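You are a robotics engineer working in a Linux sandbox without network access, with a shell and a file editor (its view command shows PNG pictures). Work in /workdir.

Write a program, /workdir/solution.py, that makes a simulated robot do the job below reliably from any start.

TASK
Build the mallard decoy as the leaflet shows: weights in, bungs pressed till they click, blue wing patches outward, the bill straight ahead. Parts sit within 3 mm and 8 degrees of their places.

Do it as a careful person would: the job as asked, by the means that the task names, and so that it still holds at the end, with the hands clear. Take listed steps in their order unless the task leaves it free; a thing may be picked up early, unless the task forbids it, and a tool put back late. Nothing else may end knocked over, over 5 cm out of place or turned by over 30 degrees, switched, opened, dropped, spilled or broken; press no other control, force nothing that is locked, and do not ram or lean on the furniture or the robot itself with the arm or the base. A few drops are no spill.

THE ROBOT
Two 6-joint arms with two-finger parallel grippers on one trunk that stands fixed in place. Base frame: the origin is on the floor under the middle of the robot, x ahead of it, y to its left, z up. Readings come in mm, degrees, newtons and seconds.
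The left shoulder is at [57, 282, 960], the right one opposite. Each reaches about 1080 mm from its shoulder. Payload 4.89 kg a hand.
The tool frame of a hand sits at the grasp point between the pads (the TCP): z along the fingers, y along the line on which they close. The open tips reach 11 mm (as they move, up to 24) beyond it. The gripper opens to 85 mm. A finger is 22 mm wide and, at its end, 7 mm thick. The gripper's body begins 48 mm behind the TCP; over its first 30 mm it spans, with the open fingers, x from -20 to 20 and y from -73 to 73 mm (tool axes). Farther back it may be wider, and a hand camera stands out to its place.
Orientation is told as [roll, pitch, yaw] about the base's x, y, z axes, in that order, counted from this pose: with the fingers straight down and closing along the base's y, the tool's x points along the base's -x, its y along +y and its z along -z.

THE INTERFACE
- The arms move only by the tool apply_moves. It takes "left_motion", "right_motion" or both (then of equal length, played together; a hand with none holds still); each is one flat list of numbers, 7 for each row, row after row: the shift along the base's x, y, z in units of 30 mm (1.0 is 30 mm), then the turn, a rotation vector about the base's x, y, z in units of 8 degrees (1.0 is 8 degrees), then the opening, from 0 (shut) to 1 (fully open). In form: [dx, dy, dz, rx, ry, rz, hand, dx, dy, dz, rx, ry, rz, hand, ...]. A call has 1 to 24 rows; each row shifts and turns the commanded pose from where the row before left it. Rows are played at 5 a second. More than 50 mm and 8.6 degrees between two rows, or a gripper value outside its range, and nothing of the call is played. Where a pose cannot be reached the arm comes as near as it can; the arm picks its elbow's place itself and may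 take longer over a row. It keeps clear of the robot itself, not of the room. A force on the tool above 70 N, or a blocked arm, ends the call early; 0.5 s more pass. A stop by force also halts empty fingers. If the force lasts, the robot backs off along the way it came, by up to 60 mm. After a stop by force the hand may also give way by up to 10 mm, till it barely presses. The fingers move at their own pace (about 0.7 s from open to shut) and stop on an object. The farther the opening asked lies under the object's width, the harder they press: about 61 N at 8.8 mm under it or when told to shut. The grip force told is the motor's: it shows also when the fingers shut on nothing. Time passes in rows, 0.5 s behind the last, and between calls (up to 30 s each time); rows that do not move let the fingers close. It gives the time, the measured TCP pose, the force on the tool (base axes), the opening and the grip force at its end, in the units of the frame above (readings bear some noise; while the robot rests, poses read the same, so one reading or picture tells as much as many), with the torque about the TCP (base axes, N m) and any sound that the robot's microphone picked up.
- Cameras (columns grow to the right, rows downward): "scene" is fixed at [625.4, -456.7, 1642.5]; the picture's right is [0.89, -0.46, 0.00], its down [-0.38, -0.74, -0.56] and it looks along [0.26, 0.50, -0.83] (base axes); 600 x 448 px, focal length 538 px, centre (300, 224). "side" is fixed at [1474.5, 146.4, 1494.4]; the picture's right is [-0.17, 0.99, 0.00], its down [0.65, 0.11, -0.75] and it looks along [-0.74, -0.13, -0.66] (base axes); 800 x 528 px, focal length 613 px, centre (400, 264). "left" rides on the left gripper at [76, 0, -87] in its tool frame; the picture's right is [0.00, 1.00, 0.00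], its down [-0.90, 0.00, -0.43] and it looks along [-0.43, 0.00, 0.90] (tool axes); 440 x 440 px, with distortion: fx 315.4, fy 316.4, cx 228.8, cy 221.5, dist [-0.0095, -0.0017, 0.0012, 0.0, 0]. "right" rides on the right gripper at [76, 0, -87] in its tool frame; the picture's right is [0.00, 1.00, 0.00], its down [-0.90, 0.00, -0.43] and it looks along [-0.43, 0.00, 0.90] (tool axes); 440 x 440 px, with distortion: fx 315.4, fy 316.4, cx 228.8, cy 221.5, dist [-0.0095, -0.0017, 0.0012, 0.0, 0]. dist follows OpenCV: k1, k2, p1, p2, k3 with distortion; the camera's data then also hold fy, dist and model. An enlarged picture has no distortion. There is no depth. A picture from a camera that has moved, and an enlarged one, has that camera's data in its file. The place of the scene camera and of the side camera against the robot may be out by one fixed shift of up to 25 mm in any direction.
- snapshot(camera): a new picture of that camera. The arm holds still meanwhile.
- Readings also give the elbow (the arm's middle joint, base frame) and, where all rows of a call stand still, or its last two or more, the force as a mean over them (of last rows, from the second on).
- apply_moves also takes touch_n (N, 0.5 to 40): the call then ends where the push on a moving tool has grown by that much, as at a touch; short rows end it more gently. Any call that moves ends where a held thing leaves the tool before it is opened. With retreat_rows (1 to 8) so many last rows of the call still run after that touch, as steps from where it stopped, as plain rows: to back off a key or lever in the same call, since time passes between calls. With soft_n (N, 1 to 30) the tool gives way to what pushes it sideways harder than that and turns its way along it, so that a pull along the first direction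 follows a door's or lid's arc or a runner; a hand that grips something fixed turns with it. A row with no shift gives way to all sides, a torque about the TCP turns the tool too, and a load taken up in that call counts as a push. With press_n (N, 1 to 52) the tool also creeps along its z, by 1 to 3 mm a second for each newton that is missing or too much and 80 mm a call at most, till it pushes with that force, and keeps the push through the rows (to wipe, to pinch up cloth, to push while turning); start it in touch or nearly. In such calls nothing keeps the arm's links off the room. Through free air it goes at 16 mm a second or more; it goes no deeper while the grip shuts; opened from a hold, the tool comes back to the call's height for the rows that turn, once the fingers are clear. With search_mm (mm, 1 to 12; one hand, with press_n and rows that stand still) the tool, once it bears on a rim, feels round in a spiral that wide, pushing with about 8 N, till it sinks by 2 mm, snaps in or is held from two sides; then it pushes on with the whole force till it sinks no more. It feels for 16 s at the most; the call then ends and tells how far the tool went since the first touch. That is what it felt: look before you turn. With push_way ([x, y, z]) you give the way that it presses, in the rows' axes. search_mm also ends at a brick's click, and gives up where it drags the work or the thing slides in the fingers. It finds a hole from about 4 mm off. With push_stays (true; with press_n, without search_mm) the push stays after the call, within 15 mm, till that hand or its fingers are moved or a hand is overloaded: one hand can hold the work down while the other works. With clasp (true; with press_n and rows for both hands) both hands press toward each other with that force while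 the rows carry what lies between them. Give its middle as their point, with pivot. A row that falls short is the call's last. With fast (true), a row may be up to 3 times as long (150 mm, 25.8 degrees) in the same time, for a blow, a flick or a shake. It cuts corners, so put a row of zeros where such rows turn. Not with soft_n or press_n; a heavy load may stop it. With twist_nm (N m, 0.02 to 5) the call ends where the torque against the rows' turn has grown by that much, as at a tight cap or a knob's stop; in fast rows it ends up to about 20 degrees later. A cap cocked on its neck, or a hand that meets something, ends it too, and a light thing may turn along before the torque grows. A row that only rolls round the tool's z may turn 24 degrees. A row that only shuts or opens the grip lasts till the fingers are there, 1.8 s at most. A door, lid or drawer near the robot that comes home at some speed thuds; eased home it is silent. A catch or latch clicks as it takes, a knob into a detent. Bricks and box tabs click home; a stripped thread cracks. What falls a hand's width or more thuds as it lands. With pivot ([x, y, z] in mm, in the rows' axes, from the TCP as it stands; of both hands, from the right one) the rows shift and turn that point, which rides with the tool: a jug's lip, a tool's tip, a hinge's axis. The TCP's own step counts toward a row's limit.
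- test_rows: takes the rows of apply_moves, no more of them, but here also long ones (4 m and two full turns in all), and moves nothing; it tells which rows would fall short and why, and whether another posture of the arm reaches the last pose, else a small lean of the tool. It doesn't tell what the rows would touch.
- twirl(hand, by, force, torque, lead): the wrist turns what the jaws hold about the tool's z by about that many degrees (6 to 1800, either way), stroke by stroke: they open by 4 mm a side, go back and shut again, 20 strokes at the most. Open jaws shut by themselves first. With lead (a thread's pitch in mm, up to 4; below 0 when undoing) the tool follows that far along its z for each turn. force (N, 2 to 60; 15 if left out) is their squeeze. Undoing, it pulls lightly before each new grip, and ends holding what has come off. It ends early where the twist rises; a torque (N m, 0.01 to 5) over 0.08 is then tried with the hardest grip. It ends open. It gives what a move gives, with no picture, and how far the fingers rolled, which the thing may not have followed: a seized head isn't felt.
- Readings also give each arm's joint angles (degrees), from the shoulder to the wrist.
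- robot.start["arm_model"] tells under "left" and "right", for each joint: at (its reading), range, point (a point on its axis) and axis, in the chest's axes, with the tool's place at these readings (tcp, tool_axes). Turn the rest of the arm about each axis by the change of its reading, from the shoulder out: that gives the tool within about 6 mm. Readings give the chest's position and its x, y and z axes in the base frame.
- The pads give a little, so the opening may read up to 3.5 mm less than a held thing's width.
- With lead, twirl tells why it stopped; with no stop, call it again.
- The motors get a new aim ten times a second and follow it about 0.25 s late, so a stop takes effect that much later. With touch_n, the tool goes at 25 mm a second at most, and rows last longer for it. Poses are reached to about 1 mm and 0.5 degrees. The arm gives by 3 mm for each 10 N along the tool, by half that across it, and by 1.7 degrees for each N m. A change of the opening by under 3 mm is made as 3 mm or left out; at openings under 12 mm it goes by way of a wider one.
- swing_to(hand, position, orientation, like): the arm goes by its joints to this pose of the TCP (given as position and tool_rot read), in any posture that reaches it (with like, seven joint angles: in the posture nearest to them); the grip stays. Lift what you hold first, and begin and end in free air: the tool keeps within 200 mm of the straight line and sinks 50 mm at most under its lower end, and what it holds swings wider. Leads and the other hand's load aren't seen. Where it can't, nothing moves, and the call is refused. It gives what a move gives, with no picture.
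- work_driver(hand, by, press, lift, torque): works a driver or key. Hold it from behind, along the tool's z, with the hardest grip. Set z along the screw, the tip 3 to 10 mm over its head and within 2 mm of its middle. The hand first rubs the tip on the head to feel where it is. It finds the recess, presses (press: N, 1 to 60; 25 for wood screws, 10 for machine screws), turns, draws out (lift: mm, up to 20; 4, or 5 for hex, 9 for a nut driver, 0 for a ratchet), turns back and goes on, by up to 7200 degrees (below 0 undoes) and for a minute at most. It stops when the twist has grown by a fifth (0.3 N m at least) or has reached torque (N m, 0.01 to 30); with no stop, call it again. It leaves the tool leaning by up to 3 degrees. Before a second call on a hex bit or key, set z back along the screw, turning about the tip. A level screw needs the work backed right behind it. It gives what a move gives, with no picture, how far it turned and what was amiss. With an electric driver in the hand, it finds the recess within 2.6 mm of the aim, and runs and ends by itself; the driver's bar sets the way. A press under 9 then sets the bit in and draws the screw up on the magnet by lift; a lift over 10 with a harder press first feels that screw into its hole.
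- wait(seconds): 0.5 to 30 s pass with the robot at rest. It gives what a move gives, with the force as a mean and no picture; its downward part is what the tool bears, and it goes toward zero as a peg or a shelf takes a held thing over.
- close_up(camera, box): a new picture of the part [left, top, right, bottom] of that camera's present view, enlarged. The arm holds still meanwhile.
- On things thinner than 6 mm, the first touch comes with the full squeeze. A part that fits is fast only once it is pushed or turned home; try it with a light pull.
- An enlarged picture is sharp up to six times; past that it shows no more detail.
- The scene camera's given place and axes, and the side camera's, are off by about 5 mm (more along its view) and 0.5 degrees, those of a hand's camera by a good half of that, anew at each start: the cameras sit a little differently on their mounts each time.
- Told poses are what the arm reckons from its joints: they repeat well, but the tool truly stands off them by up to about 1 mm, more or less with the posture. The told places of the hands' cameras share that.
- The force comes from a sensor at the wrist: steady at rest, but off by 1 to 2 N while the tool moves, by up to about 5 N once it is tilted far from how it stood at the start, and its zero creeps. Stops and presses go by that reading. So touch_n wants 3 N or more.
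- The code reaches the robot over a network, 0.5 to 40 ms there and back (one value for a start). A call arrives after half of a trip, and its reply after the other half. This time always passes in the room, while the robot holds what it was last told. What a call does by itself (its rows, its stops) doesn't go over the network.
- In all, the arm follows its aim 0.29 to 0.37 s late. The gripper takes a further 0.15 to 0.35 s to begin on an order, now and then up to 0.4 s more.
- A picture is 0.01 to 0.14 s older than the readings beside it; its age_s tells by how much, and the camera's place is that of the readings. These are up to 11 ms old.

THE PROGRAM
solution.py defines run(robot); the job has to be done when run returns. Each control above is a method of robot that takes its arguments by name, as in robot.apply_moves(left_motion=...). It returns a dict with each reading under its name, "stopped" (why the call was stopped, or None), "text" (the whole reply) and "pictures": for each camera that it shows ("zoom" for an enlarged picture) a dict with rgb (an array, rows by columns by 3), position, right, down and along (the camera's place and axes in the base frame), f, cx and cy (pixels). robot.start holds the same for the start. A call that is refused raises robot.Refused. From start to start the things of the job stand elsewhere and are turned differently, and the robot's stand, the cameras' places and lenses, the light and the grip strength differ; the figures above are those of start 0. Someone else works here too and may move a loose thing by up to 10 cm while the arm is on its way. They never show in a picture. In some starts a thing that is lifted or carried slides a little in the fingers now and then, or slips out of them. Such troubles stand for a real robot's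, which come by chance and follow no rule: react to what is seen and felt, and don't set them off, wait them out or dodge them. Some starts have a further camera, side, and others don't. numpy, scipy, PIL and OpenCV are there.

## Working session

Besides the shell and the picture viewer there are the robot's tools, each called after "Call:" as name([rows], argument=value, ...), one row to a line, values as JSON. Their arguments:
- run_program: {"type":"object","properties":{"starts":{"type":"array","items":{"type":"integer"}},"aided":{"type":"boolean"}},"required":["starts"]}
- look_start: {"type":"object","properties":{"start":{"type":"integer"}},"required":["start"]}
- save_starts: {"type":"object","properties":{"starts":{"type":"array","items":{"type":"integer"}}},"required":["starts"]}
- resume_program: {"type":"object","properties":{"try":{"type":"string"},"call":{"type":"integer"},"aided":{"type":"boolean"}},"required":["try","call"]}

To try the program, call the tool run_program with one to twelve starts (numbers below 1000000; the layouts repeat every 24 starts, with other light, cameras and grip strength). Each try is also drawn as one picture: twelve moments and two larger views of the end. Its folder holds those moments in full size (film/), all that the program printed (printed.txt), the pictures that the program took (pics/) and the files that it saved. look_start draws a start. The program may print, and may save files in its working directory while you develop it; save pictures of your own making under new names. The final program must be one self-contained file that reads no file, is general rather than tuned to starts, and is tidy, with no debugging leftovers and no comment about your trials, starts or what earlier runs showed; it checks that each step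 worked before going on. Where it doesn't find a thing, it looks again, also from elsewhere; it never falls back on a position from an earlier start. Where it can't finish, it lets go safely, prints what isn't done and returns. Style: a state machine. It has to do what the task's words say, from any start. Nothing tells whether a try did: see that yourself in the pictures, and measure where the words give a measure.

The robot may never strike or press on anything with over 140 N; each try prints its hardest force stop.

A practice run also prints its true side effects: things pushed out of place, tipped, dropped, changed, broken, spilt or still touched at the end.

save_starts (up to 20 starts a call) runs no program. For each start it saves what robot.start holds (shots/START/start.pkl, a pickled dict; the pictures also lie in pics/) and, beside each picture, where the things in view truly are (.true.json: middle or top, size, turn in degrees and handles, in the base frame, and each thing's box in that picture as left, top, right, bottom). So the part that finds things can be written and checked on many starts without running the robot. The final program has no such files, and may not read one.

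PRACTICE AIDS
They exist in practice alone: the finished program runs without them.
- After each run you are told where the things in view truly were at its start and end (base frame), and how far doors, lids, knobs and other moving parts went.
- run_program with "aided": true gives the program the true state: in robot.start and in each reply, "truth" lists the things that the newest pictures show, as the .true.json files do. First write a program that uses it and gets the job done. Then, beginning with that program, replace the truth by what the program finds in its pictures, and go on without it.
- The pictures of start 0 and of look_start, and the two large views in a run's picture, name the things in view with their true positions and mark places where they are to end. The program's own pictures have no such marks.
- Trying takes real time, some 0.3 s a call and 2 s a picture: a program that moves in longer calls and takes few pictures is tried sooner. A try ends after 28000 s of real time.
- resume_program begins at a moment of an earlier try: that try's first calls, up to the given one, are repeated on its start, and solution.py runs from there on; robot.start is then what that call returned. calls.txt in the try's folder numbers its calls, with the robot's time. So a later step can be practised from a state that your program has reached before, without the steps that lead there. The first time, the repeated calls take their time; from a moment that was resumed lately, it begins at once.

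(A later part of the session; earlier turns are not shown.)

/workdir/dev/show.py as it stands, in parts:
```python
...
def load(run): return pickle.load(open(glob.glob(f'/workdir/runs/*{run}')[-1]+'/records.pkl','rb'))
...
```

```bash
cd /workdir && for f in dev/build.sh dev/lib.py dev/aid.py dev/data.py dev/hooks.py dev/resume.sh dev/show.py dev/x2.py; do echo "#### $f"; cat $f; done; cat /tmp/t1.py; ls runs
```

```text
#### dev/build.sh
#!/bin/bash
cd /workdir
if [ "$1" = final ]; then cat src/0*.py | grep -v '# dev$' > solution.py; else cat src/0*.py dev/aid.py dev/hooks.py $2 > solution.py; fi
python3 -c "compile(open('solution.py').read(),'s','exec')" && wc -l solution.py
#### dev/lib.py
import glob,pickle,time,sys
for _f in sorted(glob.glob('/workdir/src/0[1-8]*.py')): exec(compile(open(_f).read(),_f,'exec'))
sys.path.insert(0,'/workdir/dev')
from mont import mont
np.set_printoptions(precision=2,suppress=True,linewidth=200)
def overlay(view,shape,where,others=(),k=2,im=None):
    if im is None: im=cv2.resize(np.clip(view.image,0,255).astype(np.uint8),None,fx=k,fy=k,interpolation=cv2.INTER_CUBIC)
    sc=Scan(view,shape,where,where,1,others)
    if len(sc.points):
        o,t=sc.nearest(.35)
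        for u,a,b in zip(view.pixels(sc.points),o,t):
            cv2.circle(im,tuple((((u+.5)*k-.5)*16).astype(int).tolist()),22,(0,255,0) if b>.15 and abs(a)<max(.3,.8*sc.pixel) else (255,0,0),-1,cv2.LINE_AA,4)
    return im
#### dev/aid.py
NAMES={'decoy body':(BODY,(0,0,0)),'dowel block':(BLOCK,(0,0,0)),'ballast weight':(WEIGHT,(0,0,0)),'wooden bung':(BUNG,(0,0,0)),'decoy tail':(TAIL,(17.7,0,0)),'left wing':(LEFT_WING,(26.92,.33,0)),'right wing':(RIGHT_WING,(26.92,-.33,0)),'neck dowel':(DOWEL,(0,0,0)),'neck ring':(RING,(0,0,0)),'decoy head':(HEAD,(-30,0,0))}
def true_things(truth):
    out=[]
    for t in truth:
        if t['name'] in NAMES:
            k,o=NAMES[t['name']]; out.append(Thing(k,shift(t['centre'][0],t['centre'][1],t['foot_top_z'][0])@turn(z=t['yaw'])@shift(*o)))
    return out
def true_leaflet(truth,ground):
    for t in truth:
        if t['name']=='decoy leaflet':
            P=vectors(*np.meshgrid(np.arange(MAP_SIZE[0])+MAP_CORNER[0],np.arange(MAP_SIZE[1])+MAP_CORNER[1],indexing='ij'),0)
            L=moved(inv(shift(*t['centre'][:2])@turn(z=t['yaw']+90)),P.reshape(-1,3)).reshape(P.shape)
            ground+=np.where(np.abs(L[...,1])<205,np.clip((L[...,0]+85)*2.7,0,270),0).astype(np.float32)
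#### dev/data.py
exec(open('/workdir/dev/show.py').read().split("if __name__")[0])
exec(open('/workdir/dev/aid.py').read())
RUNS=[r.split('/')[-1] for r in sorted(glob.glob('/workdir/runs/01[245]_*')) if glob.glob(r+'/records.pkl')]
def seen_in(R):
    seen=[]
    for r in R:
        for t in r['truth']:
            if not any(t['name']==o['name'] and norm(np.subtract(t['centre'],o['centre']))<5 for o in seen): seen.append(t)
    return seen
def ground_of(v,z=740):
    u,w=np.meshgrid(np.arange(440),np.arange(440)); d=vectors((u-v.centre[0])/v.focal,(w-v.centre[1])/v.focal,1)@v.camera[:3,:3].T
    return v.eye+d*((z-v.eye[2])/d[...,2:])
#### dev/hooks.py


# dev hooks
import pickle, time, traceback
np.set_printoptions(precision=2, suppress=True, linewidth=200)
RECORDS, LAST = [], {'truth': [], 'calls': 0, 'time': 0, 'all': {}}
class Spy:
    def __init__(s, robot): s.r = robot; s.start = robot.start; s.Refused = robot.Refused
    def __getattr__(s, name):
        def call(**k):
            r = getattr(s.r, name)(**k); LAST['calls'] += 1; LAST['time'] = r.get('time_s', LAST['time'])
            if r.get('pictures'): LAST['truth'] = r.get('truth') or []; LAST['picture'] = list(r['pictures'].values())[0]
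            if r.get('stopped') and 'as much as was asked' not in r['stopped']: print('      !! stopped:', r['stopped'])
            for line in r['text'].split('\n'):
                if any(w in line.lower() for w in ('sound', 'click', 'thud', 'heard')): print('      ~~', line[:300])
            return r
        return call
def note(text, builder=None, view=None, fit=None):
    if builder: STATES.setdefault(LAST['calls'], (text.split()[1], freeze(builder)))
    if builder: text += f"   [call {LAST['calls']} t {LAST['time']} cpu {time.process_time():.0f}]"
    if view is not None:
        p = LAST['picture']
        RECORDS.append(dict(text=text, call=LAST['calls'], png=cv2.imencode('.png', p['rgb'])[1], f=p['f'], cx=p['cx'], cy=p['cy'], camera=view.camera, tool=view.in_the_way[0][1],
            opening=[a.opening for a in LAST['builder'].arms if np.allclose(a.pose, view.in_the_way[0][1], atol=30)][0], truth=LAST['truth'],
            fit=fit and (fit[0].name, fit[1], [([k.name for k in ALL if k.shape is s][0], w) for s, w in (fit[2] if len(fit) > 2 else [])])))
        text = f"#{len(RECORDS) - 1} " + text
    print(text if builder else '    ' + text, flush=True)
ALL = (BODY, BLOCK, WEIGHT, BUNG, TAIL, LEFT_WING, RIGHT_WING, DOWEL, RING, HEAD)
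def aided_survey(b):
    seen = []
    for r in RECORDS[-6:][::-1]:
        for t in r['truth']:
            if not any(t['name'] == o['name'] and norm(np.subtract(t['centre'], o['centre'])) < 5 for o in seen): seen.append(t)
    for t in seen:
        if t['tilt'] > 3 and t['name'] in NAMES: print('    TILTED', t); raise RuntimeError('tilted')
    things = true_things(seen); w = b.world
    w.body = [t for t in things if t.kind is BODY][0]
    w.loose = [t for t in things if t.kind is not BODY and not any(st.kind is t.kind and norm((inv(w.body.pose) @ t.pose)[:2, 3] - st.place) < 4 for st in w.seated) and (t.kind is BLOCK or any(s.kind is t.kind for s in b.steps))]
    w.ground[:] = 740; true_leaflet(seen, w.ground)
import io, zlib, base64
STATES = {}
def _known(spy):
    d = {('k', k.name): k for k in ALL}; d.update({('s', i): s for i, s in enumerate(STEPS)}); d[('r', 0)] = spy
    d.update({('c', c.__name__): c for c in (Arm, World, Thing, Plan, Builder, State)})
    return d
def freeze(b):
    ids = {id(v): k for k, v in _known(b.robot).items()}; f = io.BytesIO()
    class P(pickle.Pickler):
        def persistent_id(s, o): return ids.get(id(o))
        def reducer_override(s, o):
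            if type(o) is State: return getattr, (State, o.name)
            if type(o) is dict or isinstance(o, type): return NotImplemented
            return NotImplemented
    for a in b.arms: a.reply = {k: v for k, v in a.reply.items() if k != 'pictures'}; a.lens = dict(a.lens, rgb=np.zeros((440, 1)))
    P(f).dump(b); return zlib.compress(f.getvalue(), 1)
def thaw(blob, spy):
    d = _known(spy)
    class U(pickle.Unpickler):
        def persistent_load(s, k): return d[tuple(k)]
    return U(io.BytesIO(zlib.decompress(blob))).load()
RESUME = None
def experiment(b): return None
def run(robot):
    spy = Spy(robot)
    try:
        if RESUME:
            b = thaw(base64.b64decode(RESUME[2]), spy); LAST['builder'] = b; LAST['calls'] = RESUME[0]; b.visits.clear()
            state = experiment(b) or State[RESUME[1]]
            b.run(state)
        else:
            b = LAST['builder'] = Builder(spy); b.run()
    except Exception: print(traceback.format_exc())
    finally: pickle.dump(RECORDS, open('records.pkl', 'wb')); pickle.dump(STATES, open('states.pkl', 'wb'))
#### dev/resume.sh
#!/bin/bash
# resume.sh RUN CALL [extra]
cd /workdir; dev/build.sh dev $3
python3 - <<PY
import pickle,base64,glob
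S=pickle.load(open(glob.glob('runs/*$1')[-1]+'/states.pkl','rb')); n,b=S[$2]
open('solution.py','a').write(f"\nRESUME = ($2, {n!r}, {base64.b64encode(b)!r})\n"); print(n,len(b))
PY
#### dev/show.py
# show.py RUN i j k ... : overlays of records
exec(open('/workdir/dev/lib.py').read())
ALL = {k.name:k for k in (BODY, BLOCK, WEIGHT, BUNG, TAIL, LEFT_WING, RIGHT_WING, DOWEL, RING, HEAD)}
def view_of(r):
    return View(dict(rgb=cv2.imdecode(r['png'],1),f=r['f'],cx=r['cx'],cy=r['cy']),r['camera'],[(hand_shape(round(r['opening'])),r['tool'])])
def load(run): return pickle.load(open(glob.glob(f'/workdir/runs/*{run}')[-1]+'/records.pkl','rb'))
if __name__=='__main__':
    R=load(sys.argv[1]); ims=[]; labs=[]
    for a in sys.argv[2:]:
        r=R[int(a.rstrip('r'))]; v=view_of(r)
        ims.append(overlay(v,ALL[r['fit'][0]].shape,r['fit'][1],[(ALL[n].shape,w) for n,w in r['fit'][2]]) if r['fit'] and a[-1]!='r' else v.image.astype(np.uint8)); labs.append(a+' '+r['text'][:40])
    mont(ims,'/tmp/m.png',min(len(ims),3 if len(ims) in (5,6,9) else 4),600 if len(ims)<7 else 480,labs)
#### dev/x2.py
def drop_all(b):
    rng = np.random.default_rng(int(abs(b.robot.start['left_position'][0] * 1000 + b.robot.start['right_position'][1] * 10)))
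    w = b.world
    order = [STEPS[i] for i in rng.permutation([0, 2, 4, 5, 6, 7, 9, 8, 3])[:8]]
    used = []
    for step in order:
        parts = [p for p in w.loose if p.kind is step.kind and p not in used]
        job = plan_transfer(w, parts[0], step, b.arms)
        if not job: continue
        arm, part = job.arm, job.part
        tool = part.pose @ job.grip; near, hover = way_out(tool)
        b.travel(arm, hover, job.width + PICK_SWEEP)
        if not arm.move(near, tool, pace=12, touch_n=6, rest=1): arm.move(*way_out(arm.pose)); continue
        arm.move(opening=0); w.loose.remove(part); arm.load = Thing(part.kind, inv(job.grip))
        goal = shift(z=60) @ w.body.pose @ step.seat(step.meets) @ turn(z=heading(job.goal) - heading(w.body.pose)) @ job.grip if job.final else shift(z=50) @ job.goal @ job.grip
        arm.move(shift(z=APPROACH) @ arm.pose, rest=0)
        poses = route(w, arm, goal)[:-1]
        steps, last = [], arm.pose
        for g in poses:
            st = np.r_[g[:3, 3] - last[:3, 3], untwist(g @ inv(last))[3:]]; c = int(max(norm(st[:3]) / 40, norm(st[3:]) / 8)) + 1
            steps += [st / c / (30, 30, 30, 8, 8, 8)] * c; last = g
        k = int(rng.integers(1, len(steps) + 1)); steps = steps[:k + 2]
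        rows = [[*s, 0 if i < k else 1] for i, s in enumerate(steps)] + [[0] * 6 + [1]] * 3
        for f in range(0, len(rows), 24): arm.read(b.robot.apply_moves(**{arm.name + '_motion': np.ravel(rows[f:f + 24]).tolist()}))
        arm.order = FULLY_OPEN; arm.load = None
        print('dropped', step.kind.name, arm.pose[:3, 3], flush=True)
        arm.move(shift(z=30, x=-10) @ arm.pose, rest=0)
def plan(b):
    if not hasattr(b, 'dropped'):
        b.dropped = True; drop_all(b); globals()['aided_survey'] = lambda b: None
        return State.SURVEY
    seen = []
    for r in RECORDS[-6:]:
        for t in r['truth']:
            if t['name'] in NAMES and not any(t['name'] == o['name'] and norm(np.subtract(t['centre'], o['centre'])) < 5 for o in seen): seen.append(t)
    print(' | '.join(f"{t['name'].split()[-1]} z{t['centre'][2]:.0f} t{t['tilt']}" for t in seen))
    return State.END
Builder.plan = plan
exec(open('/workdir/dev/data.py').read())
for run in RUNS[int(sys.argv[1])::2]:
    R=load(run); S=[r for r in R if r['text'].startswith('survey')][:6]
    seen=seen_in(S); T=true_things(seen); V=[view_of(r) for r in S]
    t=[t for t in seen if 'leaf' in t['name']][0]; T.append(Thing(LEAFLET,shift(*t['centre'][:2],740)@turn(z=t['yaw']+90)))
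    t0=time.time(); sights=[Sight(v,740) for v in V]; H=np.full(MAP_SIZE,740,np.float32); out=[f'{run} {time.time()-t0:.1f}s']
    for k in (BODY,LEAFLET,BLOCK,HEAD,TAIL,RING,LEFT_WING,RIGHT_WING,WEIGHT,WEIGHT,BUNG,BUNG):
        t0=time.time(); f=Search(k,sights,H,740).anywhere(ANY_HEIGHT if k is BODY else STANDING)
        tt=min([t for t in T if t.kind is k],key=lambda t:norm(t.middle()-f.thing.middle()))
        a=(heading(f.thing.pose)-heading(tt.pose)+180)%360-180; a=0 if k.is_round else (a+45)%90-45 if k is BLOCK else a
        out.append(f'{k.name[:5]} q{f.quality:.2f} d{norm(tt.middle()-f.thing.middle()):.1f} a{a:.0f}'+(f' z{f.thing.pose[2,3]-740:.1f} {time.time()-t0:.1f}s' if k is BODY else ''))
        for s in sights: s.explain(s.cover(f.thing))
    print(' | '.join(out),flush=True)
002_start0
003_start15
004_start0
005_start9
006_start9
007_start0
007_start12
007_start2
007_start3
008_start5
009_start5
010_start5
011_start5
012_start14
012_start4
012_start5
012_start9
013_start4
014_start0
014_start1
014_start2
014_start3
015_start30
015_start31
015_start32
015_start34
015_start35
015_start36
015_start37
015_start39
015_start40
015_start41
015_start42
015_start43
```

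View /workdir/start0/pics/000_side.png

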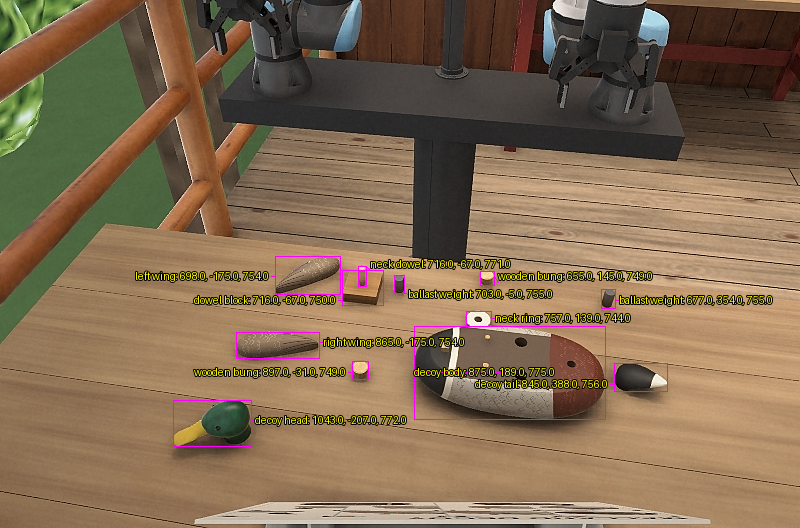

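```bash
cd /workdir && export OMP_NUM_THREADS=1 && python3 dev/show.py 015_start30 6 7 8 9 10 11 && for r in runs/015*; do tail -1 $r/printed.txt; done; python3 - <<'E'
import pickle
R=pickle.load(open('/workdir/runs/015_start30/records.pkl','rb'))
for t in R[7]['truth']: print(t)
E
```

```text
body z776 t0 | weight z749 t90 | wing z750 t161 | weight z755 t0 | wing z754 t0 | tail z752 t39 | dowel z771 t0 | ring z744 t0 | head z770 t75 | bung z751 t70 | bung z751 t70 | block z750 t0
body z775 t0 | weight z810 t90 | wing z818 t14 | weight z755 t0 | wing z752 t162 | tail z756 t0 | dowel z746 t90 | ring z805 t0 | head z759 t83 | bung z749 t180 | bung z749 t180 | block z750 t0
body z776 t0 | weight z749 t90 | wing z754 t0 | weight z755 t0 | wing z752 t162 | tail z753 t170 | dowel z824 t0 | ring z744 t180 | head z762 t107 | bung z752 t90 | bung z749 t0 | block z750 t0
body z775 t0 | weight z749 t90 | wing z753 t154 | weight z755 t0 | wing z814 t166 | tail z756 t0 | dowel z746 t90 | ring z744 t180 | head z759 t83 | bung z751 t70 | bung z751 t70 | block z750 t0
body z776 t0 | weight z755 t0 | wing z754 t0 | weight z755 t0 | wing z754 t0 | tail z756 t0 | dowel z746 t90 | ring z744 t0 | head z767 t18 | bung z751 t70 | bung z751 t70 | block z750 t0
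body z775 t0 | weight z749 t90 | wing z753 t154 | weight z755 t0 | wing z754 t0 | tail z752 t39 | dowel z746 t90 | ring z744 t0 | head z759 t83 | bung z810 t0 | bung z749 t180 | block z750 t0
body z776 t0 | weight z755 t0 | wing z750 t161 | weight z755 t0 | wing z751 t169 | tail z753 t170 | dowel z746 t90 | ring z744 t180 | head z759 t83 | bung z752 t90 | bung z749 t180 | block z750 t0

body z776 t0 | weight z749 t90 | wing z754 t0 | weight z755 t0 | wing z752 t162 | tail z753 t171 | dowel z746 t90 | ring z744 t0 | head z759 t83 | bung z752 t90 | bung z810 t180 | block z750 t0
body z775 t0 | weight z749 t90 | wing z754 t0 | weight z755 t0 | wing z752 t162 | tail z756 t0 | dowel z746 t90 | ring z806 t0 | head z771 t165 | bung z749 t180 | bung z749 t0 | block z750 t0
body z775 t0 | weight z775 t0 | wing z750 t161 | weight z755 t0 | wing z754 t0 | tail z756 t0 | dowel z771 t0 | ring z805 t0 | head z759 t83 | bung z749 t180 | bung z812 t70 | block z750 t0
body z775 t0 | weight z814 t67 | wing z815 t0 | weight z755 t0 | wing z754 t0 | tail z753 t170 | dowel z765 t0 | ring z744 t0 | head z759 t83 | bung z810 t180 | bung z752 t90 | block z750 t0
{'name': 'decoy body', 'centre': [906.0, 92.0, 776.0], 'size': [279.0, 140.0, 71.0], 'yaw': 92.0, 'tilt': 0, 'foot_top_z': [740.0, 811.0]}
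{'name': 'ballast weight', 'centre': [791.0, 318.0, 749.0], 'size': [18.0, 18.0, 30.0], 'yaw': 52.0, 'tilt': 90, 'foot_top_z': [737.0, 760.0]}
{'name': 'left wing', 'centre': [805.0, -1.0, 750.0], 'size': [130.0, 41.0, 27.0], 'yaw': 124.0, 'tilt': 161, 'foot_top_z': [723.0, 777.0]}
{'name': 'ballast weight', 'centre': [830.0, 326.0, 755.0], 'size': [18.0, 18.0, 30.0], 'yaw': 23.0, 'tilt': 0, 'foot_top_z': [740.0, 770.0]}
{'name': 'right wing', 'centre': [822.0, -292.0, 754.0], 'size': [130.0, 41.0, 27.0], 'yaw': -68.0, 'tilt': 0, 'foot_top_z': [740.0, 767.0]}
{'name': 'decoy tail', 'centre': [800.0, 128.0, 752.0], 'size': [71.0, 50.0, 31.0], 'yaw': -66.0, 'tilt': 39, 'foot_top_z': [716.0, 788.0]}
{'name': 'neck dowel', 'centre': [778.0, -134.0, 771.0], 'size': [12.0, 12.0, 50.0], 'yaw': -84.0, 'tilt': 0, 'foot_top_z': [746.0, 796.0]}
{'name': 'neck ring', 'centre': [665.0, 299.0, 744.0], 'size': [41.0, 41.0, 9.0], 'yaw': 151.0, 'tilt': 0, 'foot_top_z': [740.0, 749.0]}
{'name': 'decoy head', 'centre': [829.0, -58.0, 770.0], 'size': [106.0, 45.0, 64.0], 'yaw': 43.0, 'tilt': 75, 'foot_top_z': [735.0, 804.0]}
{'name': 'wooden bung', 'centre': [634.0, 269.0, 751.0], 'size': [24.0, 24.0, 19.0], 'yaw': -160.0, 'tilt': 70, 'foot_top_z': [732.0, 770.0]}
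{'name': 'wooden bung', 'centre': [962.0, 293.0, 751.0], 'size': [24.0, 24.0, 19.0], 'yaw': -161.0, 'tilt': 70, 'foot_top_z': [734.0, 769.0]}
```

View /tmp/m.png

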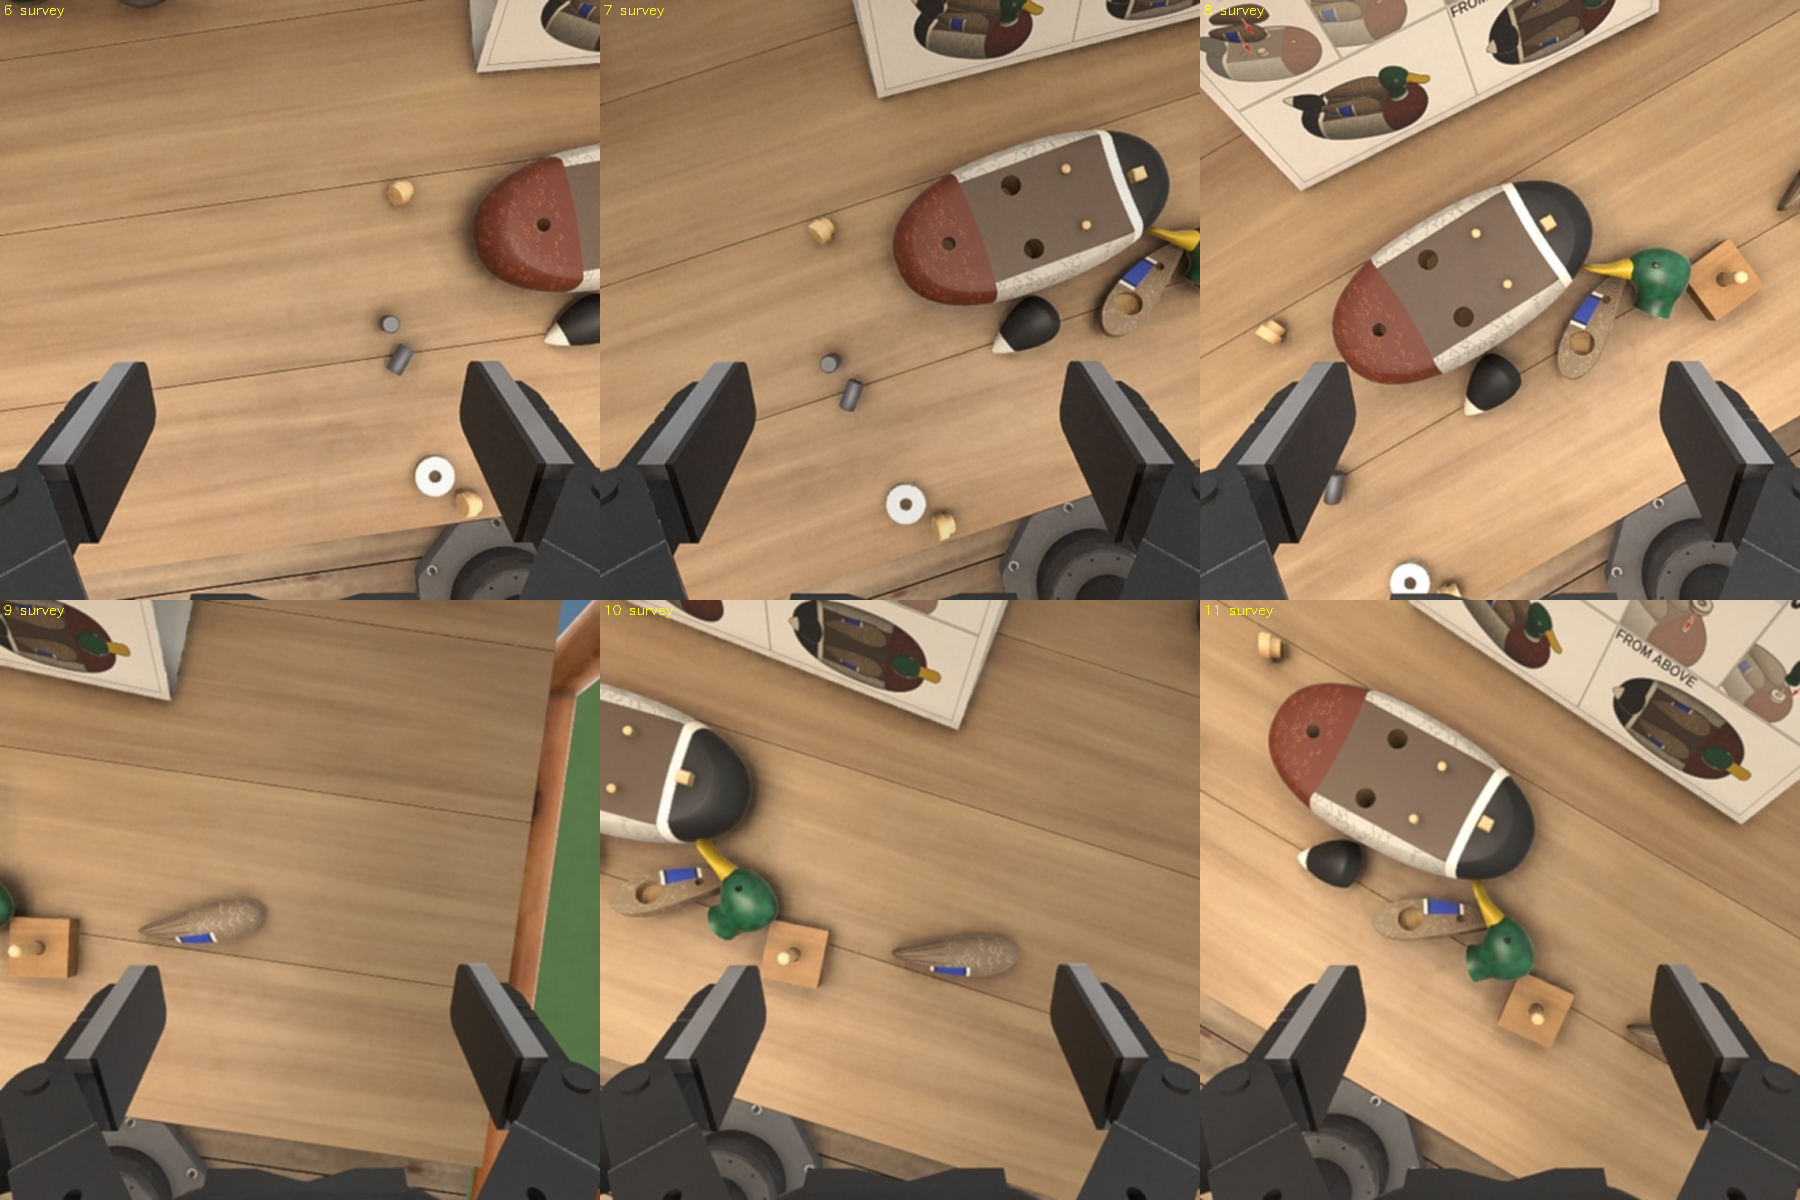

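```bash
cd /workdir && grep -n -A60 "== PLAN head" runs/014_start3/printed.txt | cut -c1-210 | head -70; grep -h calibrated runs/01*/printed.txt | cut -c1-90 | sort | awk '{print $2}' | uniq -c; python3 - <<'E'
import json,glob,collections
N=collections.defaultdict(list)
for f in glob.glob('/workdir/shots/*/pics/*.true.json')+glob.glob('/workdir/shots/*/*.true.json'):
    d=json.load(open(f)); d=d if isinstance(d,list) else d.get('things',d)
    for t in d: N[t['name']].append(t['centre'] if 'centre' in t else t.get('middle'))
import numpy as np
for k,v in N.items(): print(k,len(v),np.min(v,0),np.max(v,0))
E
```

```text
263:== PLAN head   [call 225 t 403.9 cpu 31]
264-    plan left final True cost 15.9 part [987.86  55.84 740.     0.     0.   -84.  ] grip [ -0.91  -1.54  49.99 -68.1   -7.18 164.4 ]
265-== FETCH head   [call 225 t 403.9 cpu 38]
266-    #99 fetch: 0.83 n 200 [ 0.72 -0.81 -0.95 -0.02  0.02 -0.34]
267-== GRASP head   [call 228 t 418.6 cpu 38]
268-    at grasp: off [ 0.38 -0.74  0.25  0.06  0.26  0.18] force [-0.1  0.6  1.6]
269-    shut: 44.8 of 44.4 force [0.2 0.7 1.8] [ 0.45 -0.77  0.04  0.06  0.26  0.18]
270-== CARRY head   [call 231 t 426.1 cpu 38]
271-    #100 load: snug 0.83 [ 0.69 -0.6   0.36  0.06 -0.43 -0.3 ] slid 0.83 [ 0.83 -0.64  0.24  0.04 -0.55 -0.27] n 191
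272-    carried: None 44.4
273-== ALIGN head   [call 233 t 429.8 cpu 38]
274-    #101 load: snug 0.80 [-0.09 -0.08  0.19 -0.11 -0.    0.14] slid 0.83 [-0.55 -0.18  1.17  0.05  0.33  0.73] n 166
275-    #102 body: 0.32 n 28 [-5.24 -0.13  0.01 -0.    0.   -0.26]
276-== SURVEY head   [call 234 t 429.8 cpu 39]
277-    #103 survey
278-    #104 survey
279-    #105 survey
280-    #106 survey
281-    #107 survey
282-    #108 survey
283-    TILTED {'name': 'decoy head', 'centre': [443.0, 451.0, 1046.0], 'size': [106.0, 45.0, 64.0], 'yaw': -180.0, 'tilt': 46, 'foot_top_z': [985.0, 1107.0]}
284-Traceback (most recent call last):
285-  File "solution.py", line 1444, in run
286-    b = LAST['builder'] = Builder(spy); b.run()
287-                                        ~~~~~^^
288-  File "solution.py", line 1085, in run
289-    state = getattr(self, state.name.lower())()
290-  File "solution.py", line 1170, in survey
291-    aided_survey(self)  # dev
292-    ~~~~~~~~~~~~^^^^^^
293-  File "solution.py", line 1408, in aided_survey
294-    if t['tilt'] > 3 and t['name'] in NAMES: print('    TILTED', t); raise RuntimeError('tilted')
295-                                                                     ^^^^^^^^^^^^^^^^^^^^^^^^^^^^
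296-RuntimeError: tilted
297-
     42 True
decoy body 80 [ 827. -126.  775.] [936. 189. 775.]
ballast weight 160 [640. -96. 755.] [1085.  439.  755.]
left wing 80 [ 675. -433.  754.] [851.   8. 754.]
right wing 80 [ 719. -486.  754.] [ 934. -124.  754.]
decoy tail 80 [716.  28. 756.] [998. 406. 756.]
neck dowel 80 [ 668. -275.  771.] [841.  20. 771.]
neck ring 80 [665. -58. 744.] [1022.  368.  744.]
decoy head 80 [ 682. -391.  772.] [1087.   75.  772.]
wooden bung 160 [ 655. -146.  749.] [1020.  462.  749.]
dowel block 64 [ 668. -224.  750.] [778.  20. 750.]
```

```bash
cd /workdir && export OMP_NUM_THREADS=1 && python3 dev/show.py 014_start3 99 100 102 97 98 96; python3 - <<'E'
import pickle,glob,collections,numpy as np
N=collections.defaultdict(list)
for f in glob.glob('/workdir/runs/01[245]*/records.pkl'):
    for r in pickle.load(open(f,'rb'))[:6]:
        for t in r['truth']: N[t['name']].append(t['centre']+t['size'])
for k,v in N.items(): print(k,len(v),np.min(v,0),np.max(v,0))
E
grep -h "body:" runs/014*/printed.txt | awk '{print $3,$5}' | sort -k2 -n | head -20 | tr '\n' ';'
```

```text
decoy body 120 [ 827. -126.  775.  279.  140.   71.] [936. 189. 775. 279. 140.  71.]
ballast weight 240 [640. -96. 755.  18.  18.  30.] [1085.  439.  755.   18.   18.   30.]
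left wing 120 [ 675. -433.  754.  130.   41.   27.] [851.   8. 754. 130.  41.  27.]
right wing 120 [ 719. -486.  754.  130.   41.   27.] [ 934. -124.  754.  130.   41.   27.]
decoy tail 120 [716.  28. 756.  71.  50.  31.] [998. 405. 756.  71.  50.  31.]
neck dowel 120 [ 668. -275.  771.   12.   12.   50.] [841.  20. 771.  12.  12.  50.]
neck ring 120 [665. -58. 744.  41.  41.   9.] [1022.  368.  744.   41.   41.    9.]
decoy head 120 [ 682. -391.  772.  106.   45.   64.] [1087.   75.  772.  106.   45.   64.]
wooden bung 240 [ 655. -146.  749.   24.   24.   19.] [1020.  461.  749.   24.   24.   19.]
decoy leaflet 37 [1130. -246.  873.  420.  193.  265.] [1206.  191.  873.  420.  193.  265.]
dowel block 70 [ 668. -275.  750.   60.   60.   20.] [841.  20. 750.  60.  60.  20.]
0.32 28;0.96 55;1.00 59;0.92 63;0.96 69;0.66 79;0.96 84;0.89 88;0.98 90;0.99 93;1.00 94;0.98 98;0.92 103;0.99 103;0.97 105;0.93 107;0.99 111;0.99 113;0.99 117;0.96 118;
```

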